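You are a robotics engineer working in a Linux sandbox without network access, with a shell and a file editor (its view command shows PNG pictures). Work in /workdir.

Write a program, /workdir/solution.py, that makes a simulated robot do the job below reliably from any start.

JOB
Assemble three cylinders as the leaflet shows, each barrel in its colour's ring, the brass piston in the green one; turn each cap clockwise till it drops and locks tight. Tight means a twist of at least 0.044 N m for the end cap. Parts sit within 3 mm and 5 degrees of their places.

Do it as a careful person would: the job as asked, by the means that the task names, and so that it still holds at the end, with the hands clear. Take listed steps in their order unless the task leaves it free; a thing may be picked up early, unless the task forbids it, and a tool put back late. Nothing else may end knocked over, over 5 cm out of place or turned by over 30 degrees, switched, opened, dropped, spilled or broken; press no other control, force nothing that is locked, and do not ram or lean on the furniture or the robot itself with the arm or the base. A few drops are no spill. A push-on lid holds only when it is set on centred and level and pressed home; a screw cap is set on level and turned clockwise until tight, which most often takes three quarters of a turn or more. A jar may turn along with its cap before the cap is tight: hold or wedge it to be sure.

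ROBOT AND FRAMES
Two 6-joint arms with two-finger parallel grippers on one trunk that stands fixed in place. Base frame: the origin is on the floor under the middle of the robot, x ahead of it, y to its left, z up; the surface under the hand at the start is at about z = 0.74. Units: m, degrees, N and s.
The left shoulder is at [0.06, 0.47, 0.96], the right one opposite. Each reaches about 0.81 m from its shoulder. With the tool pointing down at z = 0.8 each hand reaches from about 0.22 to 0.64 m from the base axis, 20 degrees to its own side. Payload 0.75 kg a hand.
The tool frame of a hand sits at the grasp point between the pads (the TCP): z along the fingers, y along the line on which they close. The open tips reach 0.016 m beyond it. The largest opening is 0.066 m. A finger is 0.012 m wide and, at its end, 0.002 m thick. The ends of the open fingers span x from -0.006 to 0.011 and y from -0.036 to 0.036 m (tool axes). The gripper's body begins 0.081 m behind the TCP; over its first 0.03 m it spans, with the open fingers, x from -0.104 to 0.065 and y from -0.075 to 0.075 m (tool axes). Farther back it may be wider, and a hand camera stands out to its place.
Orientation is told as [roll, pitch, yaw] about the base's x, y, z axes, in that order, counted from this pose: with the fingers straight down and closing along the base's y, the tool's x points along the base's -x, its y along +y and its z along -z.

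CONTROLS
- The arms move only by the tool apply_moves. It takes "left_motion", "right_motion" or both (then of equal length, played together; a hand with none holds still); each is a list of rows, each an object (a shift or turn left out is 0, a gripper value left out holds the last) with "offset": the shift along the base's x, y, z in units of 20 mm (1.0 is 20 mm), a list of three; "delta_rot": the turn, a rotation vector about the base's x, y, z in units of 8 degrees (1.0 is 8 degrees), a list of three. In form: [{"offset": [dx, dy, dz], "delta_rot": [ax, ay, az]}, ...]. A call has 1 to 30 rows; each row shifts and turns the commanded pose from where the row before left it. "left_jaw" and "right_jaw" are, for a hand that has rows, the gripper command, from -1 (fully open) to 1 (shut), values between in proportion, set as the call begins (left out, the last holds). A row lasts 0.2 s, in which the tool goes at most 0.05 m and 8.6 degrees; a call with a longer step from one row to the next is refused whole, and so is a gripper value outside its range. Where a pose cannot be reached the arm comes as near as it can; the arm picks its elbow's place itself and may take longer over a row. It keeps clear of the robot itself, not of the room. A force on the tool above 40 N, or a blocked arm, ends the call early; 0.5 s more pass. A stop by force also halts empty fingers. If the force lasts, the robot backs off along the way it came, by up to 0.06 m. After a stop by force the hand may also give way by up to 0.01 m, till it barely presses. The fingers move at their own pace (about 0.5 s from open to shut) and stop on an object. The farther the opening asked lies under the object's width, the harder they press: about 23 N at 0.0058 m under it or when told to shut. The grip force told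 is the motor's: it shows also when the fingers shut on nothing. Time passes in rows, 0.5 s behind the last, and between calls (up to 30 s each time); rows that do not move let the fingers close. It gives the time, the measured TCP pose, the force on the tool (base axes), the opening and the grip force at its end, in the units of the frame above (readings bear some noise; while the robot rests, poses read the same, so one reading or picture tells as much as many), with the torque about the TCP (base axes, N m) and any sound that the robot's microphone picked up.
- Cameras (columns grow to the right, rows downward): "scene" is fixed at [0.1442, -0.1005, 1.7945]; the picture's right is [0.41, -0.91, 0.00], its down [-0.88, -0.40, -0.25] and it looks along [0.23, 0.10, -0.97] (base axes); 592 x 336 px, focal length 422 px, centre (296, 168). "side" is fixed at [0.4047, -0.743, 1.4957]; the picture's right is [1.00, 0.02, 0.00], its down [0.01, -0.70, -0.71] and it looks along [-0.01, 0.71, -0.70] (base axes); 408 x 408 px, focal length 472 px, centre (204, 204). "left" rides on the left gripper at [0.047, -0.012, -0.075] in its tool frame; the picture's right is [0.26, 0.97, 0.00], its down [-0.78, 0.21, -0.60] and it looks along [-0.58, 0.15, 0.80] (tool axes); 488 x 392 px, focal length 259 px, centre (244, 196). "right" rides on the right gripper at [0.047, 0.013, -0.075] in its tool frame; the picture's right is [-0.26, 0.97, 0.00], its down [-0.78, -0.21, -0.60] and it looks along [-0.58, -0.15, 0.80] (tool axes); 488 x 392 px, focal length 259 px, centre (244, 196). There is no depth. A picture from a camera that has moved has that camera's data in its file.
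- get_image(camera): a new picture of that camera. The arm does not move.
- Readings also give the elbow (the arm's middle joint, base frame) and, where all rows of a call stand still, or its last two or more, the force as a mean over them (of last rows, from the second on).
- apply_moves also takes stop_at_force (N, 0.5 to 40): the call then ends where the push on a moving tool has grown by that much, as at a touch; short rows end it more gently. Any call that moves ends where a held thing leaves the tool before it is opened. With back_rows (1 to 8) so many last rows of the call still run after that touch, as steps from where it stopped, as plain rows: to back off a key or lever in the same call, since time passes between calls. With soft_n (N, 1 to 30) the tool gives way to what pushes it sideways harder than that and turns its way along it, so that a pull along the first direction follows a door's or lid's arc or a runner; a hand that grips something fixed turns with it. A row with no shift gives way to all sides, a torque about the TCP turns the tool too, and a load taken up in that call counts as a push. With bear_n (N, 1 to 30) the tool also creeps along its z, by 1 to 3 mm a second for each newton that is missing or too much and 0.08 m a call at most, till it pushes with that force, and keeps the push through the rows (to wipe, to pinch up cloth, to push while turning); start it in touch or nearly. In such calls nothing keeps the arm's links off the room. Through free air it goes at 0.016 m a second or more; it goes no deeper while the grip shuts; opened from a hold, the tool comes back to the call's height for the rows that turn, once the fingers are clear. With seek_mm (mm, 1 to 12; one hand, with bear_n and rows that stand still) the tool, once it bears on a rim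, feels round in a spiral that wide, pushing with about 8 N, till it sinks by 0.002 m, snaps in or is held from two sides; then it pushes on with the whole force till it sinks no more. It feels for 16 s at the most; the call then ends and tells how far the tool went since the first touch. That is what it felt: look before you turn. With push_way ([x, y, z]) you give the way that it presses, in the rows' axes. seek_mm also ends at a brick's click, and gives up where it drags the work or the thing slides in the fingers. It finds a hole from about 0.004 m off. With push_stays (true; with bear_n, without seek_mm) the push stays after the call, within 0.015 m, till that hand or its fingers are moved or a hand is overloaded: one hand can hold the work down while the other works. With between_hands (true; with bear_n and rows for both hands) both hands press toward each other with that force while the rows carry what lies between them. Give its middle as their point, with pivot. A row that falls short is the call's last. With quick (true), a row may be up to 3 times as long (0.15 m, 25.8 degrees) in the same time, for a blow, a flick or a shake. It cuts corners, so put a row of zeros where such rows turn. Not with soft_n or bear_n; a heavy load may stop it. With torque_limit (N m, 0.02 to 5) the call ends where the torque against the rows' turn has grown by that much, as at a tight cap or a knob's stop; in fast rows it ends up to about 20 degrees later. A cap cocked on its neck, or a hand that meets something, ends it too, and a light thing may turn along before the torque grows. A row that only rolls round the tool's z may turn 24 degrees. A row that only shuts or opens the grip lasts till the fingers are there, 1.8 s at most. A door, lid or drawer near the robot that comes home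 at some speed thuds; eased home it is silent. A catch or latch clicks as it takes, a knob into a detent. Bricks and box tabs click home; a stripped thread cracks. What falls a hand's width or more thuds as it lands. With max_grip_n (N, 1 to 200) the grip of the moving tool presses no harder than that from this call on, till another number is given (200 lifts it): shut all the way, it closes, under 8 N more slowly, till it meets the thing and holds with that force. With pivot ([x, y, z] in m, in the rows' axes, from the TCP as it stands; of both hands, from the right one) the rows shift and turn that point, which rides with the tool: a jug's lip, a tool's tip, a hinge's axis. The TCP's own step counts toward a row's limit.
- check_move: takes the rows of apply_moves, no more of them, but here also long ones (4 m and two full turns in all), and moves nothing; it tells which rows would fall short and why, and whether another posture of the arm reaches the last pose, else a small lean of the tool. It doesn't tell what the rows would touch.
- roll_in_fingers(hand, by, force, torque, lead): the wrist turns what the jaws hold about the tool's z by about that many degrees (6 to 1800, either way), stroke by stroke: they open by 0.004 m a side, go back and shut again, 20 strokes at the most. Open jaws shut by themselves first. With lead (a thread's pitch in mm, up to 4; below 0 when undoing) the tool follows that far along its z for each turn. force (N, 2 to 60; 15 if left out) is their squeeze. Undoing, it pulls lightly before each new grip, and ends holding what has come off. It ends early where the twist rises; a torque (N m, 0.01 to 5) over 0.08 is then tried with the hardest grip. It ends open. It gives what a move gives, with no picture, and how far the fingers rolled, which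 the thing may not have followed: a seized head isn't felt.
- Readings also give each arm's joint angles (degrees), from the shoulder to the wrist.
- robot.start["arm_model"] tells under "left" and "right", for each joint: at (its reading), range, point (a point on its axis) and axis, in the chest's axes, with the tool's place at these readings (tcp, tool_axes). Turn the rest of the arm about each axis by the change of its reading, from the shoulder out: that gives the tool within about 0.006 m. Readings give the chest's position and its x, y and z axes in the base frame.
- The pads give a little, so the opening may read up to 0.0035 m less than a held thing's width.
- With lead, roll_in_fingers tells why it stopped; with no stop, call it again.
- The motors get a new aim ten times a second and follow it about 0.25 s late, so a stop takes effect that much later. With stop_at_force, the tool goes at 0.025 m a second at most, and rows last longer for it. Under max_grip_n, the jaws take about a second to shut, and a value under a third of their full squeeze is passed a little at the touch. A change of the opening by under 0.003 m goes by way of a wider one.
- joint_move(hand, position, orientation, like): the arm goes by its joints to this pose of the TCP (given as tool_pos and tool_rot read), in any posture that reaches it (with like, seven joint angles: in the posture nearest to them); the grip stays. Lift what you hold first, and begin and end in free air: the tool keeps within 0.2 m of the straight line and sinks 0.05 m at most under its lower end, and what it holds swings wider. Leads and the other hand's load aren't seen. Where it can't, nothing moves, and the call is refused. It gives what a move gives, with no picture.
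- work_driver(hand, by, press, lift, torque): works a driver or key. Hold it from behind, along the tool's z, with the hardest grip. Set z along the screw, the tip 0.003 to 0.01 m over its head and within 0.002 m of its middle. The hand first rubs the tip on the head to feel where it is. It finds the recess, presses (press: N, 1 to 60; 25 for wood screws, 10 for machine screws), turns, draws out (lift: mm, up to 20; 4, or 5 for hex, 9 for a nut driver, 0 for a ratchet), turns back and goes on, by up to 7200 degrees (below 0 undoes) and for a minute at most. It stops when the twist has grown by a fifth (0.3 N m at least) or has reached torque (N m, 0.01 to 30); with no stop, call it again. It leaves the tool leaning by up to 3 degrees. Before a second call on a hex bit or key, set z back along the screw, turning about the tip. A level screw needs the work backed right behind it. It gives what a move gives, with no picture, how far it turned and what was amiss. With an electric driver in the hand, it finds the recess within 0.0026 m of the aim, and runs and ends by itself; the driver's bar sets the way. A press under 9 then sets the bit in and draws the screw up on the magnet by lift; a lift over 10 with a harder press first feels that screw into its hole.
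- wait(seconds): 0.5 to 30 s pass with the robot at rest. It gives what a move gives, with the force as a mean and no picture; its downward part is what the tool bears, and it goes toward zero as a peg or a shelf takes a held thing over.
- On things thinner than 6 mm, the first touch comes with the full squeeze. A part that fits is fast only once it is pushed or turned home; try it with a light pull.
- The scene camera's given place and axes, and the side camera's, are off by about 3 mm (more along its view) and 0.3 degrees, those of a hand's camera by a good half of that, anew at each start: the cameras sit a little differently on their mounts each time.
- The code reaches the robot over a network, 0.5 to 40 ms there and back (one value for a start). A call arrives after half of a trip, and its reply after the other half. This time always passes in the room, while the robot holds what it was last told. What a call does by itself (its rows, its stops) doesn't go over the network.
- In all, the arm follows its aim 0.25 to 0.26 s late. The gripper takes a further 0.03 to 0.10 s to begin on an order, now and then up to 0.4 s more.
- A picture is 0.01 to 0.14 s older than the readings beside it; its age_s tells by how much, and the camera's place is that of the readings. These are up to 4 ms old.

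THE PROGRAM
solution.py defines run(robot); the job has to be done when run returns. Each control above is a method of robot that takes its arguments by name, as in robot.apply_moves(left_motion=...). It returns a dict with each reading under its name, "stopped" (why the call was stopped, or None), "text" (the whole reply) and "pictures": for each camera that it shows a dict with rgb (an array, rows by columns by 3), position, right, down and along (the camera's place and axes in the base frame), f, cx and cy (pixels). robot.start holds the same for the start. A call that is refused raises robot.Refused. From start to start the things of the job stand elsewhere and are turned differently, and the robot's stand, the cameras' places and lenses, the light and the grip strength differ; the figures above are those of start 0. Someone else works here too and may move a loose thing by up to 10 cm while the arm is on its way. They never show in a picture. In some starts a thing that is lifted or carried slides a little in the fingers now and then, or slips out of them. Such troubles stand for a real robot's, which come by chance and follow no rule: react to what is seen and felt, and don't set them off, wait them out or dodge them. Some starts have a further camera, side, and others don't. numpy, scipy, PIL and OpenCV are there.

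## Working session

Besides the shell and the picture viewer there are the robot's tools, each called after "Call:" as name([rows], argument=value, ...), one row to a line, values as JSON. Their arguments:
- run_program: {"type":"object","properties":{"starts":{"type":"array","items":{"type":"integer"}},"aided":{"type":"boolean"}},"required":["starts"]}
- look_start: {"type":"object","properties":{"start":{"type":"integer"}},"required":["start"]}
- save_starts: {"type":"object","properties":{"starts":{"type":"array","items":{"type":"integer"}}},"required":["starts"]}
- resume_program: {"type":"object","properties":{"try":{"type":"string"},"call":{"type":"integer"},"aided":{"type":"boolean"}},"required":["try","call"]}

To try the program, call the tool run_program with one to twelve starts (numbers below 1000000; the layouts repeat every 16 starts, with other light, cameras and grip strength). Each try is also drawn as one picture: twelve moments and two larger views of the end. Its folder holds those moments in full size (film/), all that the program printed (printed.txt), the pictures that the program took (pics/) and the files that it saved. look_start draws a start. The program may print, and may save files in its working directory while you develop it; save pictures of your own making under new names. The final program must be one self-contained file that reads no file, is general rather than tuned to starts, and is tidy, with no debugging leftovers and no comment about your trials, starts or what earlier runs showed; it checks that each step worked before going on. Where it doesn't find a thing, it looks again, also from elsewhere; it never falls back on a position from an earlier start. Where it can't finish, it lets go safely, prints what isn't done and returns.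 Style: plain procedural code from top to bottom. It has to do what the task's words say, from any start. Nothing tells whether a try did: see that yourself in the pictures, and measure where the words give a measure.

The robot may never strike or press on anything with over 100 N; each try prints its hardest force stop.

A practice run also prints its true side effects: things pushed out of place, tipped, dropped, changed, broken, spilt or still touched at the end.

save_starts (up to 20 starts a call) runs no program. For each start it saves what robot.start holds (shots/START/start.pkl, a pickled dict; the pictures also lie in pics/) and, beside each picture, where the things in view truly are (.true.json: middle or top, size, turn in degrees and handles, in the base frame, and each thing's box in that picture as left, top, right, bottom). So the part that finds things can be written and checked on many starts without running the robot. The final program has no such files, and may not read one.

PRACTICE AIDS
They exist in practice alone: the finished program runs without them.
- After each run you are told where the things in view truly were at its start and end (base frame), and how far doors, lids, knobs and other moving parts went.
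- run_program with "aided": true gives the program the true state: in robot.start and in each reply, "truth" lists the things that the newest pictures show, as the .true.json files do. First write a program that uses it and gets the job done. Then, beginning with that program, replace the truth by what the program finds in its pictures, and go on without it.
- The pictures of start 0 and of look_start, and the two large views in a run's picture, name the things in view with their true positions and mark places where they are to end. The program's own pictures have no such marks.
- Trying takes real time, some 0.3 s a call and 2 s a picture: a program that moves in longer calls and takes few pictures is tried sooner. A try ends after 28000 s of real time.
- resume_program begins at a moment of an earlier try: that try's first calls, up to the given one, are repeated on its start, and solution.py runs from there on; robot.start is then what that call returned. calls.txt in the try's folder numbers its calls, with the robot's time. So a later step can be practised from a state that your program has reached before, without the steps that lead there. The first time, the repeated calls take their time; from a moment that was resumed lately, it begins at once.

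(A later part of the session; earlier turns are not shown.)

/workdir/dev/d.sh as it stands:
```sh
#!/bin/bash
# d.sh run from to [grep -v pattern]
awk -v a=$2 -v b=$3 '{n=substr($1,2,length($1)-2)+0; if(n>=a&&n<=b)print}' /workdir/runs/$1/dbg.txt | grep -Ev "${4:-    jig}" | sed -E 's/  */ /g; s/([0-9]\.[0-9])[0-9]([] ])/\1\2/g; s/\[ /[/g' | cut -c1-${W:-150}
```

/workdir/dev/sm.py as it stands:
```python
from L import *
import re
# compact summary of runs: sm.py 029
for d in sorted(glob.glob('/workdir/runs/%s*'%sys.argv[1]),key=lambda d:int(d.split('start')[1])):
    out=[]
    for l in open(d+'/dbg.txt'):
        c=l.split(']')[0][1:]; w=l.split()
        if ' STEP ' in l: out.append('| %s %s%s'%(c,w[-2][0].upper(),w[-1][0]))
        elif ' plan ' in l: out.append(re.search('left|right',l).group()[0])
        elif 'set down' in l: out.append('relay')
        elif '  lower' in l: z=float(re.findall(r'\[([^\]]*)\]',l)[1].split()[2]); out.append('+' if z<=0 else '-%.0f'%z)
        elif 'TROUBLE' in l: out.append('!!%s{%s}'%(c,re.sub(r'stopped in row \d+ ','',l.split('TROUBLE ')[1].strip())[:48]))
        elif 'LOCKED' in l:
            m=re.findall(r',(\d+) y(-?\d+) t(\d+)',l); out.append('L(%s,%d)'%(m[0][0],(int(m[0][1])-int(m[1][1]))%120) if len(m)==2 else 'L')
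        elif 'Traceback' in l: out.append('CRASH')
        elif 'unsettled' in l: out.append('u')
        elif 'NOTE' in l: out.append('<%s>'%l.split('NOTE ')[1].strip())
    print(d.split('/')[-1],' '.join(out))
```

Call:
run_program(starts=[32,33,34,35,36,37,38,39,40,41,42,43], aided=true)

```text
start 32: the program ran to its end; ended at 909 s after 689 calls; force stops 0; side effects: none; picture: runs/037_start32/film.png
truly, at the start (base frame, m): wide-bore barrel middle [0.414, 0.263, 0.752], turned 66.0 degrees; large piston middle [0.331, -0.089, 0.751], turned -131.0 degrees; coil spring middle [0.522, -0.215, 0.748], turned 28.0 degrees; narrow-bore barrel middle [0.373, 0.155, 0.752], turned 6.0 degrees; small piston middle [0.389, -0.115, 0.751], turned -68.0 degrees; coil spring middle [0.65, -0.359, 0.748], turned 99.0 degrees; wide-bore barrel middle [0.388, 0.06, 0.752], turned 67.0 degrees; large piston middle [0.544, -0.128, 0.751], turned 85.0 degrees; coil spring middle [0.563, -0.186, 0.748], turned -47.0 degrees; end cap middle [0.398, -0.223, 0.764], turned -102.0 degrees; end cap middle [0.386, -0.28, 0.764], turned -67.0 degrees; end cap middle [0.374, -0.337, 0.764], turned -32.0 degrees; cap stand middle [0.386, -0.28, 0.752], turned -102.0 degrees; small parts tray middle [0.52, -0.325, 0.744], turned -90.0 degrees; red tape gun middle [0.459, 0.419, 0.769], turned 10.0 degrees; leaflet middle [0.735, -0.088, 0.873], turned -92.0 degrees
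truly, at the end (base frame, m): wide-bore barrel middle [0.47, 0.0, 0.766], turned 137.0 degrees; large piston middle [0.47, 0.0, 0.767], turned 71.0 degrees; coil spring middle [0.47, -0.08, 0.769], turned -88.0 degrees; narrow-bore barrel middle [0.47, -0.08, 0.766], turned -9.0 degrees; small piston middle [0.47, -0.08, 0.767], turned 102.0 degrees; coil spring middle [0.47, -0.159, 0.769], turned -10.0 degrees; wide-bore barrel middle [0.469, -0.16, 0.766], turned -100.0 degrees; large piston middle [0.47, -0.161, 0.767], turned -37.0 degrees; coil spring middle [0.471, -0.001, 0.769], turned -80.0 degrees; end cap middle [0.47, 0.0, 0.779], turned 22.0 degrees; end cap middle [0.469, -0.16, 0.779], turned 140.0 degrees; end cap middle [0.47, -0.08, 0.779], turned -5.0 degrees; red tape gun middle [0.459, 0.419, 0.769], turned 10.0 degrees; black lead middle [0.378, -0.575, 0.743]; cap stand middle [0.385, -0.281, 0.752], turned -102.0 degrees; black plug middle [0.505, -0.551, 0.746], turned -90.0 degrees
truly, parts that move: brown carton right bottom flap turns from 90 (shut) to 0 (open) degrees: -0 at the start, -0 to -0 on the way, -0 at the end; brown carton right wall turns from 90 (shut) to 0 (open) degrees: 2 at the start, 2 to 2 on the way, 2 at the end; brown carton back bottom flap turns from 90 (shut) to 0 (open) degrees: 0 at the start, 0 to 0 on the way, 0 at the end; brown carton back wall turns from 90 (shut) to 0 (open) degrees: 178 at the start, 178 to 178 on the way, 178 at the end
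calls 689 real 594 cpu 54

start 33: the program ran to its end; ended at 1247 s after 939 calls; force stops 0; side effects: none; picture: runs/037_start33/film.png
truly, at the start (base frame, m): wide-bore barrel middle [0.451, -0.089, 0.752], turned -165.0 degrees; large piston middle [0.382, -0.148, 0.751], turned 88.0 degrees; coil spring middle [0.585, 0.034, 0.748], turned -6.0 degrees; narrow-bore barrel middle [0.381, 0.039, 0.752], turned -120.0 degrees; small piston middle [0.734, -0.235, 0.751], turned 76.0 degrees; coil spring middle [0.5, -0.217, 0.75], turned -150.0 degrees; wide-bore barrel middle [0.42, 0.206, 0.752], turned 21.0 degrees; large piston middle [0.439, 0.032, 0.751], turned 10.0 degrees; coil spring middle [0.363, -0.276, 0.748], turned -123.0 degrees; end cap middle [0.433, -0.232, 0.764], turned -91.0 degrees; end cap middle [0.432, -0.29, 0.764], turned -56.0 degrees; end cap middle [0.431, -0.348, 0.764], turned -21.0 degrees; cap stand middle [0.432, -0.29, 0.752], turned -91.0 degrees; red tape gun middle [0.509, 0.419, 0.769], turned 10.0 degrees
truly, at the end (base frame, m): wide-bore barrel middle [0.52, 0.0, 0.766], turned -159.0 degrees; large piston middle [0.52, -0.16, 0.767], turned -103.0 degrees; coil spring middle [0.52, -0.16, 0.769], turned -127.0 degrees; narrow-bore barrel middle [0.52, -0.08, 0.766], turned 99.0 degrees; small piston middle [0.521, -0.079, 0.767], turned -90.0 degrees; coil spring middle [0.521, -0.079, 0.769], turned 50.0 degrees; wide-bore barrel middle [0.52, -0.16, 0.766], turned 98.0 degrees; large piston middle [0.519, 0.0, 0.767], turned -31.0 degrees; coil spring middle [0.52, 0.0, 0.769], turned 42.0 degrees; end cap middle [0.52, -0.08, 0.779], turned -20.0 degrees; end cap middle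 [0.52, 0.0, 0.779], turned 82.0 degrees; end cap middle [0.52, -0.16, 0.779], turned -144.0 degrees; red tape gun middle [0.509, 0.419, 0.769], turned 10.0 degrees; black lead middle [0.428, -0.575, 0.743]; cap stand middle [0.431, -0.291, 0.752], turned -90.0 degrees; black plug middle [0.555, -0.551, 0.746], turned -90.0 degrees
truly, parts that move: brown carton right bottom flap turns from 90 (shut) to 0 (open) degrees: -0 at the start, -0 to -0 on the way, -0 at the end; brown carton back bottom flap turns from 90 (shut) to 0 (open) degrees: 0 at the start, 0 to 0 on the way, 0 at the end; brown carton right wall turns from 90 (shut) to 0 (open) degrees: 2 at the start, 2 to 2 on the way, 2 at the end
calls 939 real 771 cpu 71

start 34: the program ran to its end; ended at 957 s after 698 calls; force stops 0; side effects: none; picture: runs/037_start34/film.png
truly, at the start (base frame, m): wide-bore barrel middle [0.375, 0.156, 0.752], turned 2.0 degrees; large piston middle [0.595, -0.12, 0.751], turned -62.0 degrees; coil spring middle [0.59, -0.005, 0.748], turned 91.0 degrees; narrow-bore barrel middle [0.383, -0.021, 0.752], turned 120.0 degrees; small piston middle [0.563, -0.043, 0.751], turned 163.0 degrees; coil spring middle [0.645, -0.236, 0.748], turned 140.0 degrees; wide-bore barrel middle [0.536, 0.131, 0.752], turned 111.0 degrees; large piston middle [0.591, 0.092, 0.751], turned -151.0 degrees; coil spring middle [0.325, -0.093, 0.748], turned 35.0 degrees; end cap middle [0.43, -0.177, 0.764], turned -96.0 degrees; end cap middle [0.424, -0.235, 0.764], turned -61.0 degrees; end cap middle [0.419, -0.293, 0.764], turned -26.0 degrees; cap stand middle [0.424, -0.235, 0.752], turned -96.0 degrees; small parts tray middle [0.52, -0.225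, 0.744], turned -90.0 degrees; red tape gun middle [0.459, 0.519, 0.769], turned 10.0 degrees; leaflet middle [0.766, 0.086, 0.873], turned -82.0 degrees
truly, at the end (base frame, m): wide-bore barrel middle [0.47, 0.1, 0.766], turned -54.0 degrees; large piston middle [0.47, -0.06, 0.767], turned -174.0 degrees; coil spring middle [0.47, -0.058, 0.769], turned -19.0 degrees; narrow-bore barrel middle [0.47, 0.02, 0.766], turned 3.0 degrees; small piston middle [0.47, 0.021, 0.767], turned 50.0 degrees; coil spring middle [0.47, 0.021, 0.769], turned 50.0 degrees; wide-bore barrel middle [0.47, -0.06, 0.766], turned -76.0 degrees; large piston middle [0.47, 0.1, 0.767], turned 49.0 degrees; coil spring middle [0.472, 0.1, 0.769], turned -79.0 degrees; end cap middle [0.47, 0.02, 0.779], turned -115.0 degrees; end cap middle [0.47, -0.06, 0.779], turned -61.0 degrees; end cap middle [0.47, 0.1, 0.779], turned 71.0 degrees; black lead middle [0.378, -0.475, 0.743]; red tape gun middle [0.459, 0.519, 0.769], turned 10.0 degrees; black plug middle [0.505, -0.451, 0.746], turned -90.0 degrees; black plug middle [0.505, -0.499, 0.746], turned -90.0 degrees
calls 698 real 621 cpu 55

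start 35: the program ran to its end; ended at 1709 s after 1755 calls; force stops 0; side effects: none; picture: runs/037_start35/film.png
truly, at the start (base frame, m): wide-bore barrel middle [0.271, 0.23, 0.752], turned -122.0 degrees; large piston middle [0.285, -0.163, 0.751], turned 89.0 degrees; coil spring middle [0.301, -0.027, 0.748], turned -106.0 degrees; narrow-bore barrel middle [0.358, 0.161, 0.752], turned -130.0 degrees; small piston middle [0.653, -0.324, 0.751], turned -165.0 degrees; coil spring middle [0.469, -0.134, 0.748], turned 21.0 degrees; wide-bore barrel middle [0.512, -0.033, 0.752], turned 161.0 degrees; large piston middle [0.234, -0.198, 0.751], turned 130.0 degrees; coil spring middle [0.504, -0.228, 0.748], turned 5.0 degrees; end cap middle [0.315, -0.223, 0.764], turned -76.0 degrees; end cap middle [0.329, -0.279, 0.764], turned -41.0 degrees; end cap middle [0.342, -0.335, 0.764], turned -6.0 degrees; cap stand middle [0.329, -0.279, 0.752], turned -76.0 degrees; red tape gun middle [0.409, 0.419, 0.769], turned 10.0 degrees; small parts tray middle [0.47, -0.325, 0.744], turned -90.0 degrees; leaflet middle [0.706, -0.033, 0.873], turned -92.0 degrees
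truly, at the end (base frame, m): wide-bore barrel middle [0.42, 0.0, 0.766], turned 131.0 degrees; large piston middle [0.42, 0.0, 0.767], turned 172.0 degrees; coil spring middle [0.304, -0.098, 0.748], turned -122.0 degrees; narrow-bore barrel middle [0.42, -0.08, 0.766], turned 62.0 degrees; small piston middle [0.42, -0.08, 0.767], turned -130.0 degrees; coil spring middle [0.469, -0.134, 0.748], turned 21.0 degrees; wide-bore barrel middle [0.42, -0.161, 0.766], turned 132.0 degrees; large piston middle [0.421, -0.16, 0.767], turned 150.0 degrees; end cap middle [0.315, -0.223, 0.764], turned -76.0 degrees; end cap middle [0.329, -0.279, 0.764], turned -41.0 degrees; end cap middle [0.342, -0.335, 0.764], turned -6.0 degrees; red tape gun middle [0.409, 0.419, 0.769], turned 10.0 degrees; black plug middle [0.455, -0.551, 0.746], turned -90.0 degrees; black lead middle [0.328, -0.575, 0.743]; small parts tray middle [0.47, -0.325, 0.744], turned -90.0 degrees; cap stand middle [0.329, -0.279, 0.752], turned -76.0 degrees
truly, parts that move: brown carton right wall turns from 90 (shut) to 0 (open) degrees: 2 at the start, 2 to 2 on the way, 2 at the end; brown carton right bottom flap turns from 90 (shut) to 0 (open) degrees: -0 at the start, -0 to -0 on the way, -0 at the end; brown carton back wall turns from 90 (shut) to 0 (open) degrees: 178 at the start, 178 to 178 on the way, 178 at the end; brown carton back bottom flap turns from 90 (shut) to 0 (open) degrees: 0 at the start, 0 to 0 on the way, 0 at the end
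Stopped: the spring does not go in
Not done: the spring for the yellow ring
Not done: the spring for the green ring
Not done: the spring for the white ring
Not done: the cap for the yellow ring
Not done: the cap for the green ring
Not done: the cap for the white ring
calls 1755 real 1196 cpu 118

start 36: the program ran to its end; ended at 944 s after 684 calls; force stops 0; side effects: none; picture: runs/037_start36/film.png
truly, at the start (base frame, m): wide-bore barrel middle [0.533, -0.058, 0.752], turned 108.0 degrees; large piston middle [0.415, 0.05, 0.751], turned 60.0 degrees; coil spring middle [0.514, -0.135, 0.748], turned -40.0 degrees; narrow-bore barrel middle [0.38, 0.294, 0.752], turned -123.0 degrees; small piston middle [0.336, -0.002, 0.751], turned 100.0 degrees; coil spring middle [0.594, -0.172, 0.75], turned 30.0 degrees; wide-bore barrel middle [0.387, 0.206, 0.752], turned -31.0 degrees; large piston middle [0.419, -0.099, 0.751], turned 39.0 degrees; coil spring middle [0.293, -0.125, 0.748], turned -6.0 degrees; end cap middle [0.388, -0.167, 0.764], turned -76.0 degrees; end cap middle [0.403, -0.223, 0.764], turned -41.0 degrees; end cap middle [0.417, -0.279, 0.764], turned -6.0 degrees; cap stand middle [0.403, -0.223, 0.752], turned -76.0 degrees; small parts tray middle [0.528, -0.239, 0.744], turned -95.0 degrees; red tape gun middle [0.459, 0.519, 0.769], turned 10.0 degrees; black lead middle [0.378, -0.475, 0.743]
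truly, at the end (base frame, m): wide-bore barrel middle [0.47, 0.1, 0.766], turned 14.0 degrees; large piston middle [0.47, 0.101, 0.767], turned -79.0 degrees; coil spring middle [0.47, 0.02, 0.769], turned 167.0 degrees; narrow-bore barrel middle [0.47, 0.02, 0.766], turned -143.0 degrees; small piston middle [0.471, 0.019, 0.767], turned -20.0 degrees; coil spring middle [0.469, -0.06, 0.769], turned -83.0 degrees; wide-bore barrel middle [0.47, -0.06, 0.766], turned -47.0 degrees; large piston middle [0.47, -0.06, 0.767], turned -103.0 degrees; coil spring middle [0.471, 0.1, 0.769], turned -116.0 degrees; end cap middle [0.47, -0.06, 0.779], turned 73.0 degrees; end cap middle [0.47, 0.1, 0.779], turned 14.0 degrees; end cap middle [0.47, 0.02, 0.779], turned -21.0 degrees; black lead middle [0.378, -0.475, 0.743]; red tape gun middle [0.459, 0.519, 0.769], turned 10.0 degrees; black plug middle [0.505, -0.451, 0.746], turned -90.0 degrees; black plug middle [0.505, -0.499, 0.746], turned -90.0 degrees
calls 684 real 600 cpu 55

start 37: the program ran to its end; ended at 925 s after 686 calls; force stops 0; side effects: none; picture: runs/037_start37/film.png
truly, at the start (base frame, m): wide-bore barrel middle [0.343, 0.224, 0.752], turned -179.0 degrees; large piston middle [0.312, 0.042, 0.751], turned -76.0 degrees; narrow-bore barrel middle [0.268, -0.063, 0.752], turned 143.0 degrees; small piston middle [0.349, -0.025, 0.751], turned 125.0 degrees; coil spring middle [0.247, -0.256, 0.748], turned 125.0 degrees; wide-bore barrel middle [0.288, 0.156, 0.752], turned 125.0 degrees; large piston middle [0.467, 0.199, 0.751], turned -134.0 degrees; coil spring middle [0.296, -0.28, 0.748], turned -106.0 degrees; end cap middle [0.377, -0.173, 0.764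], turned -101.0 degrees; end cap middle [0.366, -0.23, 0.764], turned -66.0 degrees; end cap middle [0.355, -0.287, 0.764], turned -31.0 degrees; cap stand middle [0.366, -0.23, 0.752], turned -101.0 degrees; small parts tray middle [0.47, -0.225, 0.744], turned -90.0 degrees; leaflet middle [0.703, 0.006, 0.873], turned -94.0 degrees; red tape gun middle [0.409, 0.519, 0.769], turned 10.0 degrees; black plug middle [0.455, -0.451, 0.746], turned -90.0 degrees
truly, at the end (base frame, m): wide-bore barrel middle [0.42, 0.1, 0.766], turned 152.0 degrees; large piston middle [0.42, -0.06, 0.767], turned 137.0 degrees; narrow-bore barrel middle [0.42, 0.02, 0.766], turned 117.0 degrees; small piston middle [0.42, 0.021, 0.767], turned 5.0 degrees; coil spring middle [0.42, 0.021, 0.769], turned 66.0 degrees; wide-bore barrel middle [0.419, -0.06, 0.766], turned 142.0 degrees; large piston middle [0.421, 0.1, 0.767], turned 69.0 degrees; coil spring middle [0.42, -0.062, 0.769], turned 69.0 degrees; end cap middle [0.42, 0.1, 0.779], turned 154.0 degrees; end cap middle [0.419, -0.06, 0.779], turned 143.0 degrees; end cap middle [0.42, 0.02, 0.779], turned -2.0 degrees; red tape gun middle [0.409, 0.519, 0.769], turned 10.0 degrees; black lead middle [0.328, -0.475, 0.743]; black plug middle [0.455, -0.451, 0.746], turned -90.0 degrees; black plug middle [0.455, -0.499, 0.746], turned -90.0 degrees; blue plug middle [0.455, -0.601, 0.746], turned -90.0 degrees
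truly, parts that move: brown carton right wall turns from 90 (shut) to 0 (open) degrees: 2 at the start, 2 to 2 on the way, 2 at the end
calls 686 real 603 cpu 60

start 38: the program ran to its end; ended at 1100 s after 881 calls; force stops 0; side effects: none; picture: runs/037_start38/film.png
truly, at the start (base frame, m): wide-bore barrel middle [0.586, -0.059, 0.752], turned 178.0 degrees; large piston middle [0.525, -0.108, 0.751], turned 75.0 degrees; coil spring middle [0.41, 0.045, 0.748], turned 141.0 degrees; narrow-bore barrel middle [0.308, -0.073, 0.752], turned -87.0 degrees; small piston middle [0.387, -0.298, 0.751], turned 52.0 degrees; coil spring middle [0.418, -0.175, 0.748], turned 9.0 degrees; wide-bore barrel middle [0.351, 0.045, 0.752], turned -71.0 degrees; large piston middle [0.723, -0.351, 0.751], turned -25.0 degrees; coil spring middle [0.419, -0.212, 0.748], turned 40.0 degrees; end cap middle [0.324, -0.173, 0.764], turned -101.0 degrees; end cap middle [0.313, -0.23, 0.764], turned -66.0 degrees; end cap middle [0.302, -0.287, 0.764], turned -31.0 degrees; cap stand middle [0.313, -0.23, 0.752], turned -101.0 degrees; small parts tray middle [0.52, -0.325, 0.744], turned -90.0 degrees; red tape gun middle [0.459, 0.419, 0.769], turned 10.0 degrees
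truly, at the end (base frame, m): wide-bore barrel middle [0.47, 0.0, 0.766], turned 96.0 degrees; large piston middle [0.47, 0.0, 0.767], turned -22.0 degrees; narrow-bore barrel middle [0.47, -0.08, 0.766], turned 33.0 degrees; small piston middle [0.47, -0.08, 0.767], turned -123.0 degrees; wide-bore barrel middle [0.47, -0.16, 0.766], turned 149.0 degrees; large piston middle [0.47, -0.16, 0.767], turned -100.0 degrees; end cap middle [0.47, -0.08, 0.779], turned 52.0 degrees; end cap middle [0.47, -0.16, 0.779], turned 150.0 degrees; end cap middle [0.47, 0.0, 0.779], turned -15.0 degrees; red tape gun middle [0.459, 0.419, 0.769], turned 10.0 degrees; black lead middle [0.378, -0.575, 0.743]; black plug middle [0.505, -0.551, 0.746], turned -90.0 degrees; small parts tray middle [0.52, -0.325, 0.744], turned -90.0 degrees; cap stand middle [0.311, -0.231, 0.752], turned -100.0 degrees; black plug middle [0.505, -0.599, 0.746], turned -90.0 degrees; brown carton back bottom flap middle [0.359, 0.685, 0.751], turned to 0.0 degrees (shut 90.0, open 0.0)
truly, parts that move: brown carton back bottom flap turns from 90 (shut) to 0 (open) degrees: 0 at the start, 0 to 0 on the way, 0 at the end; brown carton right bottom flap turns from 90 (shut) to 0 (open) degrees: -0 at the start, -0 to -0 on the way, -0 at the end; brown carton right wall turns from 90 (shut) to 0 (open) degrees: 2 at the start, 2 to 2 on the way, 2 at the end; brown carton back top flap turns from 90 (shut) to 0 (open) degrees: 0 at the start, 0 to 0 on the way, 0 at the end; brown carton back wall turns from 90 (shut) to 0 (open) degrees: 178 at the start, 178 to 178 on the way, 178 at the end
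calls 881 real 705 cpu 65

start 39: the program ran to its end; ended at 838 s after 629 calls; force stops 0; side effects: none; picture: runs/037_start39/film.png
truly, at the start (base frame, m): wide-bore barrel middle [0.445, 0.066, 0.752], turned 87.0 degrees; large piston middle [0.194, -0.32, 0.751], turned -65.0 degrees; coil spring middle [0.261, -0.139, 0.748], turned 90.0 degrees; narrow-bore barrel middle [0.305, -0.033, 0.752], turned 53.0 degrees; small piston middle [0.42, -0.236, 0.751], turned 70.0 degrees; coil spring middle [0.473, -0.068, 0.748], turned -165.0 degrees; wide-bore barrel middle [0.306, 0.093, 0.752], turned 38.0 degrees; large piston middle [0.26, -0.227, 0.751], turned -28.0 degrees; coil spring middle [0.558, -0.381, 0.748], turned 85.0 degrees; end cap middle [0.271, -0.33, 0.764], turned -93.0 degrees; end cap middle [0.268, -0.388, 0.764], turned -58.0 degrees; end cap middle [0.265, -0.446, 0.764], turned -23.0 degrees; cap stand middle [0.268, -0.388, 0.752], turned -93.0 degrees; small parts tray middle [0.42, -0.375, 0.744], turned -90.0 degrees; red tape gun middle [0.359, 0.369, 0.769], turned 10.0 degrees; leaflet middle [0.649, -0.101, 0.873], turned -107.0 degrees
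truly, at the end (base frame, m): wide-bore barrel middle [0.37, -0.05, 0.766], turned -22.0 degrees; large piston middle [0.371, -0.209, 0.767], turned -151.0 degrees; coil spring middle [0.372, -0.05, 0.769], turned 23.0 degrees; narrow-bore barrel middle [0.37, -0.13, 0.766], turned -80.0 degrees; small piston middle [0.37, -0.13, 0.767], turned -34.0 degrees; coil spring middle [0.37, -0.13, 0.769], turned 68.0 degrees; wide-bore barrel middle [0.37, -0.209, 0.766], turned -94.0 degrees; large piston middle [0.37, -0.05, 0.767], turned -107.0 degrees; end cap middle [0.37, -0.05, 0.779], turned 99.0 degrees; end cap middle [0.37, -0.209, 0.779], turned 145.0 degrees; end cap middle [0.37, -0.13, 0.779], turned -88.0 degrees; red tape gun middle [0.359, 0.369, 0.769], turned 10.0 degrees; small parts tray middle [0.42, -0.375, 0.744], turned -90.0 degrees; cap stand middle [0.268, -0.388, 0.752], turned -93.0 degrees; black plug middle [0.405, -0.601, 0.746], turned -90.0 degrees; brown carton back wall middle [0.345, 0.635, 0.751], turned to 178.0 degrees (shut 90.0, open 0.0)
truly, parts that move: brown carton right top flap turns from 90 (shut) to 0 (open) degrees: -0 at the start, -0 to -0 on the way, -0 at the end; brown carton right wall turns from 90 (shut) to 0 (open) degrees: 2 at the start, 2 to 2 on the way, 2 at the end; brown carton back wall turns from 90 (shut) to 0 (open) degrees: 178 at the start, 178 to 178 on the way, 178 at the end; brown carton back top flap turns from 90 (shut) to 0 (open) degrees: 0 at the start, 0 to 0 on the way, 0 at the end; brown carton back bottom flap turns from 90 (shut) to 0 (open) degrees: 0 at the start, 0 to 0 on the way, 0 at the end
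calls 629 real 546 cpu 58

start 40: the program ran to its end; ended at 899 s after 670 calls; force stops 0; side effects: none; picture: runs/037_start40/film.png
truly, at the start (base frame, m): wide-bore barrel middle [0.428, 0.194, 0.752], turned -62.0 degrees; large piston middle [0.569, -0.061, 0.751], turned -128.0 degrees; coil spring middle [0.371, -0.024, 0.748], turned -176.0 degrees; narrow-bore barrel middle [0.382, 0.034, 0.752], turned 59.0 degrees; small piston middle [0.589, -0.159, 0.751], turned 53.0 degrees; coil spring middle [0.501, -0.172, 0.748], turned -50.0 degrees; wide-bore barrel middle [0.409, -0.087, 0.752], turned 164.0 degrees; large piston middle [0.54, -0.162, 0.751], turned 165.0 degrees; coil spring middle [0.438, -0.326, 0.748], turned -55.0 degrees; end cap middle [0.311, -0.188, 0.764], turned -69.0 degrees; end cap middle [0.332, -0.242, 0.764], turned -34.0 degrees; end cap middle [0.352, -0.297, 0.764], turned 1.0 degrees; cap stand middle [0.332, -0.242, 0.752], turned -69.0 degrees; small parts tray middle [0.52, -0.275, 0.744], turned -90.0 degrees; black plug middle [0.505, -0.501, 0.746], turned -90.0 degrees; black lead middle [0.378, -0.525, 0.743]
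truly, at the end (base frame, m): wide-bore barrel middle [0.47, 0.05, 0.766], turned -92.0 degrees; large piston middle [0.47, 0.05, 0.767], turned 100.0 degrees; narrow-bore barrel middle [0.47, -0.03, 0.766], turned -70.0 degrees; small piston middle [0.47, -0.029, 0.767], turned -76.0 degrees; coil spring middle [0.47, -0.111, 0.769], turned -178.0 degrees; wide-bore barrel middle [0.47, -0.111, 0.766], turned 1.0 degrees; large piston middle [0.47, -0.111, 0.767], turned 34.0 degrees; coil spring middle [0.47, -0.03, 0.769], turned -41.0 degrees; end cap middle [0.47, 0.05, 0.779], turned -91.0 degrees; end cap middle [0.47, -0.111, 0.779], turned 124.0 degrees; end cap middle [0.47, -0.03, 0.779], turned -66.0 degrees; red tape gun middle [0.459, 0.469, 0.769], turned 10.0 degrees; black lead middle [0.378, -0.525, 0.743]; black plug middle [0.505, -0.501, 0.746], turned -90.0 degrees; black plug middle [0.505, -0.549, 0.746], turned -90.0 degrees; cap stand middle [0.33, -0.242, 0.752], turned -69.0 degrees
truly, parts that move: brown carton right bottom flap turns from 90 (shut) to 0 (open) degrees: -0 at the start, -0 to -0 on the way, -0 at the end
calls 670 real 568 cpu 53

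start 41: the program ran to its end; ended at 1091 s after 878 calls; force stops 0; side effects: none; picture: runs/037_start41/film.png
truly, at the start (base frame, m): wide-bore barrel middle [0.598, 0.338, 0.752], turned -121.0 degrees; large piston middle [0.293, -0.039, 0.751], turned -56.0 degrees; coil spring middle [0.392, -0.13, 0.748], turned 160.0 degrees; narrow-bore barrel middle [0.36, -0.017, 0.752], turned -38.0 degrees; small piston middle [0.566, -0.073, 0.751], turned -62.0 degrees; coil spring middle [0.54, -0.029, 0.748], turned -175.0 degrees; wide-bore barrel middle [0.381, 0.094, 0.752], turned -7.0 degrees; large piston middle [0.449, -0.17, 0.754], turned -148.0 degrees; coil spring middle [0.59, -0.147, 0.748], turned 107.0 degrees; end cap middle [0.364, -0.19, 0.764], turned -114.0 degrees; end cap middle [0.341, -0.243, 0.764], turned -79.0 degrees; end cap middle [0.318, -0.297, 0.764], turned -44.0 degrees; cap stand middle [0.341, -0.243, 0.752], turned -114.0 degrees; small parts tray middle [0.52, -0.275, 0.744], turned -90.0 degrees; leaflet middle [0.731, -0.134, 0.873], turned -95.0 degrees
truly, at the end (base frame, m): wide-bore barrel middle [0.47, 0.05, 0.766], turned 94.0 degrees; large piston middle [0.47, 0.051, 0.767], turned 174.0 degrees; coil spring middle [0.47, -0.031, 0.769], turned -8.0 degrees; narrow-bore barrel middle [0.47, -0.031, 0.766], turned -120.0 degrees; small piston middle [0.47, -0.03, 0.767], turned -127.0 degrees; wide-bore barrel middle [0.47, -0.11, 0.766], turned -170.0 degrees; large piston middle [0.47, -0.11, 0.767], turned 101.0 degrees; end cap middle [0.47, -0.031, 0.779], turned 2.0 degrees; end cap middle [0.47, 0.05, 0.779], turned -26.0 degrees; end cap middle [0.47, -0.11, 0.779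], turned -168.0 degrees; red tape gun middle [0.459, 0.469, 0.769], turned 10.0 degrees; black lead middle [0.378, -0.525, 0.743]; black plug middle [0.505, -0.501, 0.746], turned -90.0 degrees; black plug middle [0.505, -0.549, 0.746], turned -90.0 degrees; cap stand middle [0.34, -0.244, 0.752], turned -114.0 degrees; small parts tray middle [0.52, -0.275, 0.744], turned -90.0 degrees
truly, parts that move: brown carton right bottom flap turns from 90 (shut) to 0 (open) degrees: -0 at the start, -0 to -0 on the way, -0 at the end; brown carton back bottom flap turns from 90 (shut) to 0 (open) degrees: 0 at the start, 0 to 0 on the way, 0 at the end; brown carton back wall turns from 90 (shut) to 0 (open) degrees: 178 at the start, 178 to 178 on the way, 178 at the end
calls 878 real 702 cpu 66

start 42: the program ran to its end; ended at 1131 s after 775 calls; force stops 0; side effects: none; picture: runs/037_start42/film.png
truly, at the start (base frame, m): wide-bore barrel middle [0.537, 0.06, 0.752], turned 130.0 degrees; large piston middle [0.415, -0.14, 0.751], turned 113.0 degrees; coil spring middle [0.589, -0.24, 0.748], turned 28.0 degrees; narrow-bore barrel middle [0.372, 0.158, 0.752], turned -30.0 degrees; small piston middle [0.327, -0.111, 0.751], turned -144.0 degrees; coil spring middle [0.691, -0.235, 0.748], turned 41.0 degrees; wide-bore barrel middle [0.316, -0.06, 0.752], turned -8.0 degrees; large piston middle [0.517, -0.163, 0.751], turned -164.0 degrees; end cap middle [0.364, -0.197, 0.764], turned -110.0 degrees; end cap middle [0.344, -0.251, 0.764], turned -75.0 degrees; end cap middle [0.324, -0.306, 0.764], turned -40.0 degrees; cap stand middle [0.344, -0.251, 0.752], turned -110.0 degrees; small parts tray middle [0.52, -0.275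, 0.744], turned -90.0 degrees; leaflet middle [0.73, 0.042, 0.873], turned -87.0 degrees; black lead middle [0.378, -0.525, 0.743]; black plug middle [0.505, -0.501, 0.746], turned -90.0 degrees
truly, at the end (base frame, m): wide-bore barrel middle [0.47, 0.05, 0.766], turned 8.0 degrees; large piston middle [0.469, -0.109, 0.767], turned -43.0 degrees; coil spring middle [0.47, -0.031, 0.769], turned -79.0 degrees; narrow-bore barrel middle [0.47, -0.031, 0.766], turned 53.0 degrees; small piston middle [0.47, -0.031, 0.767], turned 173.0 degrees; coil spring middle [0.471, -0.109, 0.769], turned -50.0 degrees; wide-bore barrel middle [0.47, -0.11, 0.766], turned -79.0 degrees; large piston middle [0.47, 0.05, 0.767], turned 42.0 degrees; end cap middle [0.47, -0.11, 0.779], turned 38.0 degrees; end cap middle [0.47, 0.05, 0.779], turned 6.0 degrees; end cap middle [0.47, -0.031, 0.779], turned -70.0 degrees; red tape gun middle [0.459, 0.469, 0.769], turned 10.0 degrees; black lead middle [0.378, -0.525, 0.743]; black plug middle [0.505, -0.501, 0.746], turned -90.0 degrees; black plug middle [0.505, -0.549, 0.746], turned -90.0 degrees; cap stand middle [0.343, -0.252, 0.752], turned -110.0 degrees
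truly, parts that move: brown carton right bottom flap turns from 90 (shut) to 0 (open) degrees: -0 at the start, -0 to -0 on the way, -0 at the end; brown carton right wall turns from 90 (shut) to 0 (open) degrees: 2 at the start, 2 to 2 on the way, 2 at the end
calls 775 real 694 cpu 72

start 43: the program ran to its end; ended at 1001 s after 707 calls; force stops 0; side effects: none; picture: runs/037_start43/film.png
truly, at the start (base frame, m): wide-bore barrel middle [0.601, 0.026, 0.752], turned -43.0 degrees; large piston middle [0.364, 0.081, 0.751], turned -100.0 degrees; coil spring middle [0.479, -0.068, 0.748], turned -14.0 degrees; narrow-bore barrel middle [0.433, 0.115, 0.752], turned 66.0 degrees; small piston middle [0.68, -0.235, 0.751], turned 164.0 degrees; coil spring middle [0.584, 0.095, 0.748], turned -136.0 degrees; wide-bore barrel middle [0.598, 0.235, 0.752], turned -15.0 degrees; large piston middle [0.408, -0.043, 0.751], turned -13.0 degrees; coil spring middle [0.597, -0.042, 0.748], turned -123.0 degrees; end cap middle [0.426, -0.104, 0.764], turned -91.0 degrees; end cap middle [0.424, -0.162, 0.764], turned -56.0 degrees; end cap middle [0.423, -0.22, 0.764], turned -21.0 degrees; cap stand middle [0.424, -0.162, 0.752], turned -91.0 degrees; small parts tray middle [0.57, -0.175, 0.744], turned -90.0 degrees; black lead middle [0.428, -0.425, 0.743]; black plug middle [0.555, -0.401, 0.746], turned -90.0 degrees
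truly, at the end (base frame, m): wide-bore barrel middle [0.52, 0.15, 0.766], turned -109.0 degrees; large piston middle [0.52, 0.15, 0.767], turned 169.0 degrees; coil spring middle [0.52, 0.07, 0.769], turned -88.0 degrees; narrow-bore barrel middle [0.52, 0.07, 0.766], turned 27.0 degrees; small piston middle [0.52, 0.07, 0.767], turned 78.0 degrees; wide-bore barrel middle [0.52, -0.01, 0.766], turned -48.0 degrees; large piston middle [0.52, -0.01, 0.767], turned -10.0 degrees; coil spring middle [0.518, -0.011, 0.769], turned -138.0 degrees; end cap middle [0.52, 0.15, 0.779], turned 133.0 degrees; end cap middle [0.52, -0.01, 0.779], turned -31.0 degrees; end cap middle [0.52, 0.07, 0.779], turned -91.0 degrees; black lead middle [0.428, -0.425, 0.743]; blue lead middle [0.428, -0.575, 0.743]; black plug middle [0.555, -0.449, 0.746], turned -90.0 degrees; red tape gun middle [0.509, 0.569, 0.769], turned 10.0 degrees; black plug middle [0.555, -0.401, 0.746], turned -90.0 degrees
calls 707 real 640 cpu 56
```

```bash
cd /workdir/dev && python3 sm.py 037 | sed -E 's/\| [0-9]+ [BPS][ygw] [lr] \+ //g'
```

```text
037_start32 | 154 Py r u + | 358 Sw r -4 + | 426 Cy r -2 <n39> L(779,5) | 525 Cg r -1 L(779,4) | 607 Cw r -3 L(779,0)
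037_start33 | 117 Bw l relay -8 | 178 Py l !!183{the red piston is not where it was} | 230 Pg r relay -6 | 368 Sg r -1 -1 -1 -1 !!525{the spring does not go in} relay -8 | 572 Sw l relay -8 | 638 Cy r -2 <n38> <n39> L(779,1) | 757 Cg r -2 L(779,1) | 849 Cw r -2 <n39> L(779,118)
037_start34 | 359 Sw r !!361{the spring is not where it was} | 401 Cy r -2 L(779,5) | 498 Cg r -2 <n39> L(779,2) | 598 Cw r -1 <n39> L(779,15)
037_start35 | 280 Sy r -6 + !!350{the spring is not where it was} | 353 Sy r -5 -5 -4 -4 !!500{the spring does not go in} relay -4 | 512 Sy r -4 -3 -3 -3 !!661{the spring does not go in} relay -3 | 673 Sy r -6 -5 -5 -5 !!802{the spring does not go in} relay -5 | 812 Sy r -5 -5 -5 -5 !!941{the spring does not go in} relay -5 | 952 Sy r -5 -5 u -5 -4 !!1099{the spring does not go in} relay -5 | 1112 Sy r -4 -3 -3 -3 !!1257{the spring does not go in} relay -3 | 1269 Sy r u -5 -5 -5 -4 !!1426{the spring does not go in} relay -5 | 1439 Sy r u -6 -5 -4 -4 !!1590{the spring does not go in} relay -5 | 1602 Sy r -5 -4 -3 -3 !!1741{the spring does not go in} relay -4
037_start36 | 120 Bw l l + | 414 Cy r -1 L(779,0) | 507 Cg r -1 L(779,2) | 601 Cw r -2 L(779,0)
037_start37 | 238 Pw r -8 + | 335 Sg r !!338{the spring is not where it was} | 341 Sg r r + | 419 Cy r -1 L(779,2) | 512 Cg r -1 L(779,1) | 607 Cw r -3 L(779,1)
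037_start38 | 81 Bg r u + | 163 Py r u + | 210 Pg r u + | 331 Sg r -1 -1 -1 -1 !!479{the spring does not go in} relay -5 | 570 Cy r -1 L(779,9) | 653 Cg r -3 <n39> <again> r -1 L(779,19) | 781 Cw r -1 <n39> L(779,1)
037_start39 | 177 Pg r !!179{the brass piston is not where it was} | 221 Pw r u + | 375 Cy r -2 -3 L(779,1) | 462 Cg r -1 L(779,112) | 548 Cw r -1 L(779,119)
037_start40 | 118 Bw r u + | 393 Cy r -2 <n39> L(779,1) | 498 Cg r -2 L(779,4) | 584 Cw r -2 L(779,3)
037_start41 | 317 Sg r -1 -1 -1 -0 !!483{the spring does not go in} relay -5 | 580 Cy r -2 u <n39> L(779,0) | 692 Cg r -2 L(779,2) | 786 Cw r -2 <n39> L(779,2)
037_start42 | 114 Bw !!146{no white barrel is to be seen} | 149 Bw !!180{no white barrel is to be seen} | 310 Pw r u + | 359 Sy r !!361{the spring is not where it was} | 481 Cy r -1 L(779,118) | 574 Cg r -2 L(779,117) | 666 Cw r -3 u <n39> L(779,117)
037_start43 | 40 By l u + | 316 Sg r relay -6 | 413 Cy l -2 L(779,2) | 498 Cg r -2 <n39> <n39> L(779,2) | 612 Cw r u -4 L(779,17)
```

```bash
cd /workdir && W=170 dev/d.sh 037_start35 280 352; echo; W=170 dev/d.sh 037_start38 331 400; echo;  W=170 dev/d.sh 037_start41 317 385; echo;  W=170 dev/d.sh 037_start33 368 430
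```

```text
[280] inner True 0.0 T<piston 421,-160,767 y150 t0>
[280] gap error -0.68
[280] STEP spring yellow
[280] plan spring [507.1 -224.7 740. ] right tilt -27.0 yaw 90.0 cost 0.0 True
[282] examine spring 0.9 [-0.5 -1.4 0. ] lean 0.2 T<spring 504,-228,748 y5 t0>
[284] examine spring 0.9 [-0.1 -0.1 -0. ] lean 0.1 T<spring 504,-228,748 y5 t0>
[290] at grip [0.4 0.1 -0.1 0.1 0.0 0.6]
[291] closed 15.00
[293] slides [0.8 0.8 0.8 0.7 0.8 0.7 0.7 0.7 0.6 0.6 0.6 0.5]
[293] held 0.8 [0.1 -1. 0.0 1.6 0.9 0.8] lean 1.9 T<spring 502,-230,772 y4 t1>
[296] slides [0.3 0.3 0.4 0.2 0.3 0.4 0.2 0.2 0.4 0.1 0.4 0.4]
[296] held 0.4 [0.1 -1. 0.0 1.6 0.9 0.8] lean 13.2 T<spring 418,0,804 y72 t2>
[296] axis 0.8 [0.6 -1.1 0.1]
[298] slides [0.2 0.2 0.4 0.2 0.2 0.1 0.2 0.2 0.4 0.1 0.2 0.4]
[298] held 0.4 [0.1 -1. 0.0 1.6 0.9 0.8] lean 15.3 T<spring 418,1,795 y72 t2>
[298] axis 0.9 [-0.0 0.0 0.1]
[328] lower 26 [0.0 -1.2 5.9] 13 T<spring 420,-2,786 y74 t4>
[330] slides [0.3 0.2 0.3 0.3 0.2 0.3 0.4 0.2 0.4 0.4 0.2 0.4 ]
[330] held 0.3 [0.1 -1. 0.0 1.6 0.9 0.8] lean 4.3 T<spring 418,-2,789 y73 t3>
[330] axis 0.8 [0.4 0.3 0.1]
[345] lower 10 [-1.4 -2.1 -0.8] 0 T<spring 419,-3,779 y72 t4>
[350] inner 0.2 0.0 T<spring 419,-2,769 y71 t0>
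[350] gap error 0.80
[350] TROUBLE the spring is not where it was

[331] inner 0.1 0.0 T<spring 469,-2,769 y171 t0>
[331] gap error -1.25
[331] STEP spring green
[331] plan spring [407.4 41.7 740. ] right tilt -27.0 yaw 200.0 cost 0.0 True
[333] examine spring 0.8 [0.4 -0.1 -0. ] lean 0.1 T<spring 410,45,748 y141 t0>
[335] examine spring 0.9 [-0.1 -0.3 0. ] lean 0.1 T<spring 410,45,748 y141 t0>
[340] at grip [-0.3 0.8 0.8 -0.1 -0.3 0.2]
[341] closed 14.70
[343] slides [0.8 0.8 0.7 0.8 0.8 0.7 0.7 0.7 0.6 0.6 0.6 0.5]
[343] held 0.8 [1.0 -0.6 0.1 1.6 1.9 0.8] lean 2.1 T<spring 410,43,776 y141 t1>
[346] slides [0.3 0.4 0.3 0.3 0.4 0.3 0.3 0.3 0.3 0.2 0.3 0.3]
[346] held 0.4 [1.0 -0.6 0.1 1.6 1.9 0.8] lean 37.0 T<spring 472,-82,806 y123 t6>
[346] axis 0.9 [-0.2 0.3 -0.2]
[348] slides [0.3 0.3 0.4 0.3 0.3 0.4 0.3 0.4 0.4 0.4 0.4 0.4]
[348] held 0.4 [1.0 -0.6 0.1 1.6 1.9 0.8] lean 13.5 T<spring 472,-81,795 y123 t6>
[348] axis 0.8 [-0.0 0.1 -0.0]
[377] lower 26 [1.3 0.9 0.5] 13 T<spring 471,-79,780 y122 t6>
[379] slides [0.2 0.2 0.2 0.2 0.2 0.3 0.2 0.2 0.3 0.3 0.2 0.3 ]
[379] held 0.3 [1.0 -0.6 0.1 1.6 1.9 0.8] lean 10.1 T<spring 471,-81,792 y123 t7>
[379] axis 0.9 [0.1 -0.7 -0.3]

[317] inner 0.1 0.0 T<spring 470,48,769 y117 t0>
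[317] gap error 0.31
[317] STEP spring green
[317] plan spring [393.1 -133.6 740. ] right tilt -27.0 yaw 80.0 cost 0.0 True
[319] examine spring 0.8 [-1.7 -0.8 -0. ] lean 0.0 T<spring 392,-130,748 y160 t0>
[321] examine spring 0.8 [0. 0. 0.] lean 0.0 T<spring 392,-130,748 y160 t0>
[322] at grip [-0.2 0.0 -0.7 -0.3 0.3 -0.0]
[323] closed 14.60
[325] slides [0.8 0.8 0.8 0.8 0.8 0.7 0.7 0.8 0.6 0.6 0.7 0.6 ]
[325] held 0.8 [0. -0.2 -0.0 0.7 -0. 0.4] lean 0.6 T<spring 391,-131,776 y159 t0>
[328] slides [0.4 0.4 0.3 0.4 0.4 0.3 0.4 0.4 0.3 0.3 0.3 0.3]
[328] held 0.4 [0. -0.2 -0.0 0.7 -0. 0.4] lean 20.3 T<spring 469,-32,802 y-119 t3>
[328] axis 0.8 [0.0 -0.6 0.2]
[330] slides [0.3 0.3 0.3 0.3 0.3 0.4 0.3 0.3 0.4 0.4 0.3 0.4]
[330] held 0.3 [0. -0.2 -0.0 0.7 -0. 0.4] lean 5.2 T<spring 469,-32,791 y-118 t3>
[330] axis 0.8 [-0.4 -0.5 -0.2 ]
[371] lower 37 [0.3 -1.0 0.9] 13 T<spring 470,-32,780 y-119 t2>
[373] slides [0.3 0.3 0.3 0.3 0.3 0.3 0.3 0.3 0.3 0.3 0.3 0.3]
[373] held 0.3 [0. -0.2 -0.0 0.7 -0. 0.4] lean 4.9 T<spring 470,-32,790 y-119 t3>
[373] axis 0.8 [0.6 0.4 0.3 ]

[368] inner 0.1 0.0 T<spring 521,1,769 y96 t0>
[368] gap error 2.36
[368] STEP spring green
[368] plan spring [499.6 -220.9 740. ] right tilt -20.0 yaw 270.0 cost 0.0 True
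[370] examine spring 0.6 [0.0 4.3 2.7] lean 26.6 T<spring 500,-217,750 y-150 t22>
[372] examine spring 0.7 [-0.5 0.0 0. ] lean 26.6 T<spring 500,-217,750 y-150 t22>
[374] at grip [-0.2 -0.7 -0.0 0.1 0.3 -0.5]
[375] closed 14.80
[377] slides [0.6 0.5 0.6 0.6 0.5 0.6 0.6 0.6 0.6 0.6 0.5 0.6 ]
[377] held 0.6 [1.1 -0.0 -0.0 4.4 -0.9 1.6] lean 1.3 T<spring 495,-217,775 y-152 t1>
[380] slides [0.4 0.4 0.4 0.4 0.3 0.4 0.4 0.3 0.3 0.3 0.3 0.3]
[380] held 0.4 [1.1 -0.0 -0.0 4.4 -0.9 1.6] lean 4.6 T<spring 516,-78,801 y-153 t5>
[380] axis 0.9 [-0.8 -0.2 -0.2]
[382] slides [0.3 0.3 0.3 0.3 0.3 0.3 0.3 0.3 0.4 0.3 0.3 0.4]
[382] held 0.4 [1.1 -0.0 -0.0 4.4 -0.9 1.6] lean 29.8 T<spring 518,-78,792 y-153 t5>
[382] axis 0.9 [-0.0 0.1 0.0]
[414] lower 30 [-0.7 -0.8 0.5] 13 T<spring 519,-81,777 y-154 t3>
[416] slides [0.4 0.4 0.4 0.4 0.4 0.4 0.4 0.4 0.4 0.4 0.4 0.4]
[416] held 0.4 [1.1 -0.0 -0.0 4.4 -0.9 1.6] lean 9.2 T<spring 519,-80,787 y-153 t4>
[416] axis 0.9 [0.0 -0.1 -0.0]
```

```bash
cd /workdir/dev && cat lw.py jt.py pk.py L.py; python3 pk.py 60 037_start35:inner:350 held:330 037_start38:inner:331 held:348
```

```text
from L import *
# lw.py run from to : trails of lower() with forces
r,a,b=sys.argv[1],int(sys.argv[2]),int(sys.argv[3])
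D=load(r); T={h:{t['i']:t for t in trace(D,h)} for h in SIDES}
for n in D['notes']:
    if n['tag']=='lower' and a<=n['call']<=b and len(n['trail']):
        h='left' if n['call'] in T['left'] else 'right'; tr=n['trail']; ts=[T[h][i] for i in range(n['call']-len(tr)+1,n['call']+1)]
        F=np.array([np.array(t['r'][h+'_force'])@rot_z(t['q'][0]) for t in ts]); U_=np.array([(t['c']-balanced(t['q']))/DEG for t in ts])
        print(n['call'],n['kind'],h,(ts[0]['q']/DEG).round())
        for name,v in (('r',tr[:,0]),('t',tr[:,1]),('z',tr[:,2]),('Fz',F[:,2]))+((('Fr',F[:,0]),('uS',U_[:,1]),('uE',U_[:,2])) if len(sys.argv)>4 else ()): print('%3s'%name,' '.join('%.1f'%x for x in v))
from L import *
D=load(sys.argv[1]); h=sys.argv[2]; a,b=int(sys.argv[3]),int(sys.argv[4]); q0=None
for t in trace(D,h):
    if a<=t['i']<=b:
        if q0 is None: q0=t['q']; print(q0/DEG)
        print(t['i'],'%.1f'%t['r']['time_s'],'c',(t['c']-balanced(q0))/DEG,'q',(t['q']-q0)/DEG,'tau',t['tau'][:3])
from L import *
# pk.py half run:tag:call ... : crops, raw above and with the fit below
half=int(sys.argv[1]); A=[];B=[]
for a in sys.argv[2:]:
    w=a.split(':')
    if len(w)==3: r=w[0]; D=load(r)
    tag,c=w[-2],int(w[-1])
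    n=min((n for n in D['notes'] if n['tag']==tag),key=lambda n:abs(n['call']-c)); v=noteview(r,n); k,p=n['fits'][0]
    pts=[project(v,carry(p,COIL)) if k=='spring' else visible_edges(v,SHAPES[k],p)[1][::2]]
    S=int(os.environ.get('S',200)); at=carry(p,(0,0,SIZES[k][1]*.6))
    A.append(crop(v,at,half,S,text=f'{n["call"]} {tag}',gamma=.8)); B.append(crop(v,at,half,S,pts,gamma=.8))
sheet(A+([] if os.environ.get('RAW') else B),min(len(A),6) if os.environ.get('RAW') else len(A))
import glob,pickle,sys,os
exec(''.join(open(f).read() for f in sorted(glob.glob('/workdir/lib/*.py'))))
np.set_printoptions(precision=2,suppress=True,linewidth=220)
U=np.repeat([MM,DEG],3)
def dbg(*a): print(*[f"{x:.2f}" if isinstance(x,(float,np.floating)) else x for x in a])
def note(*a,**k): pass
def slim(v): return None
def rundir(r): return r if os.path.isdir(r) else glob.glob(f'/workdir/runs/{r}')[0]
def load(r): return pickle.load(open(rundir(r)+'/log.pkl','rb'))
_PF={}
def picfile(r,call):
    if r not in _PF:
        F=sorted((f for f in glob.glob(rundir(r)+'/pics/*.png') if '/000_' not in f),key=lambda f:int(os.path.basename(f).split('_')[0]))
        _PF[r]=dict(zip([i+1 for i,l in enumerate(load(r)['log']) if l[0]=='get_image'][::-1],F[::-1]))
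    return _PF[r][call]
def rgb(r,call): return cv2.imread(picfile(r,call))[:,:,::-1].copy()
def mask_fingers(view,opening):
    for side, corners in itertools.product((-1, 1), (FINGER_CORNERS, KNUCKLE_CORNERS)):
        pixels = project(view, carry(view['tool'], on_finger(corners, side, opening) * MM))
        hull = cv2.convexHull(np.round(pixels).astype(np.int32))
        cv2.fillConvexPoly(view["clear"], hull, 0); cv2.polylines(view["clear"], [hull], True, 0, 7)
def noteview(r,n):
    s=n['view']; im=rgb(r,s.get('call',n['call'])); v=make_view(dict(rgb=im,f=s['f'],cx=s['middle'][0]+.5,cy=s['middle'][1]+.5),s['camera']); v.update(s,rgb=im)
    if 'tool' in s: mask_fingers(v,s.get('opening',n.get('opening')))
    return v
def trace(D,h):
    out=[];P=None
    for i,(n,k,r) in enumerate(D['log']):
        if isinstance(r,str): continue
        if n=='joint_move' and k['hand']==h: P=frame(k['position'],Rotation.from_euler('xyz',k['orientation'],degrees=True).as_matrix()@rot_y(np.pi)); path=[inverse(h,P)]
        elif n=='apply_moves' and h+'_motion' in k and P is not None:
            path=[]
            for w in k[h+'_motion']:
                P=nudged(P,np.r_[np.round(np.array(w.get('offset',[0,0,0]))*.02,4),np.round(np.array(w.get('delta_rot',[0,0,0]))*8,2)*DEG]); path.append(inverse(h,P))
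        else: continue
        a={'hand':h}; take_readings(a,r); out.append(dict(i=i+1,path=np.array(path),c=path[-1],q=a['q'],r=r,k=k,tau=jacobian(a['q']).T@np.r_[r[h+'_force'],r[h+'_torque']]))
    return out
def crop(v,centre,half,size=300,pts=(),text='',gamma=1):
    u=project(v,np.asarray(centre)); s=size/2/half
    M=np.array([[s,0,size/2-s*u[0]],[0,s,size/2-s*u[1]]])
    im=cv2.warpAffine((255*(v.get('rgb',v['image'])[:,:,::-1]/255.)**gamma).astype(np.uint8),M,(size,size),flags=cv2.INTER_CUBIC)
    for P,col in zip(pts,[(255,0,255),(255,255,0),(0,255,255),(0,0,255)]):
        for p in P@M[:,:2].T+M[:,2]: cv2.circle(im,(int(p[0]*16),int(p[1]*16)),12,col,-1,cv2.LINE_AA,4)
    cv2.putText(im,text,(3,13),0,.42,(0,255,255),1); return im
def sheet(ims,cols,out='/workdir/v/a.png'):
    ims=list(ims)+[ims[0]*0]*(-len(ims)%cols); cv2.imwrite(out,np.vstack([np.hstack(ims[i:i+cols]) for i in range(0,len(ims),cols)]))
def truth_parts(D,call):
    """kind -> list of true things, as last seen up to this call"""
    out=[]
    for t in D['log'][call-1][2].get('truth',[]):
        k={'wide-bore barrel':'yellow barrel','narrow-bore barrel':'green barrel','large piston':'red piston','small piston':'brass piston','coil spring':'spring','end cap':'cap'}.get(t['name'])
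        if k: out.append((k,np.array(t['centre'])-(0,0,SIZES[k][1]/2),t))
    return out
def all_truth(D,name):
    return [t for l in D['log'] if not isinstance(l[2],str) for t in l[2].get('truth',[]) if t['name']==name]
def tru(*a): return ''
```

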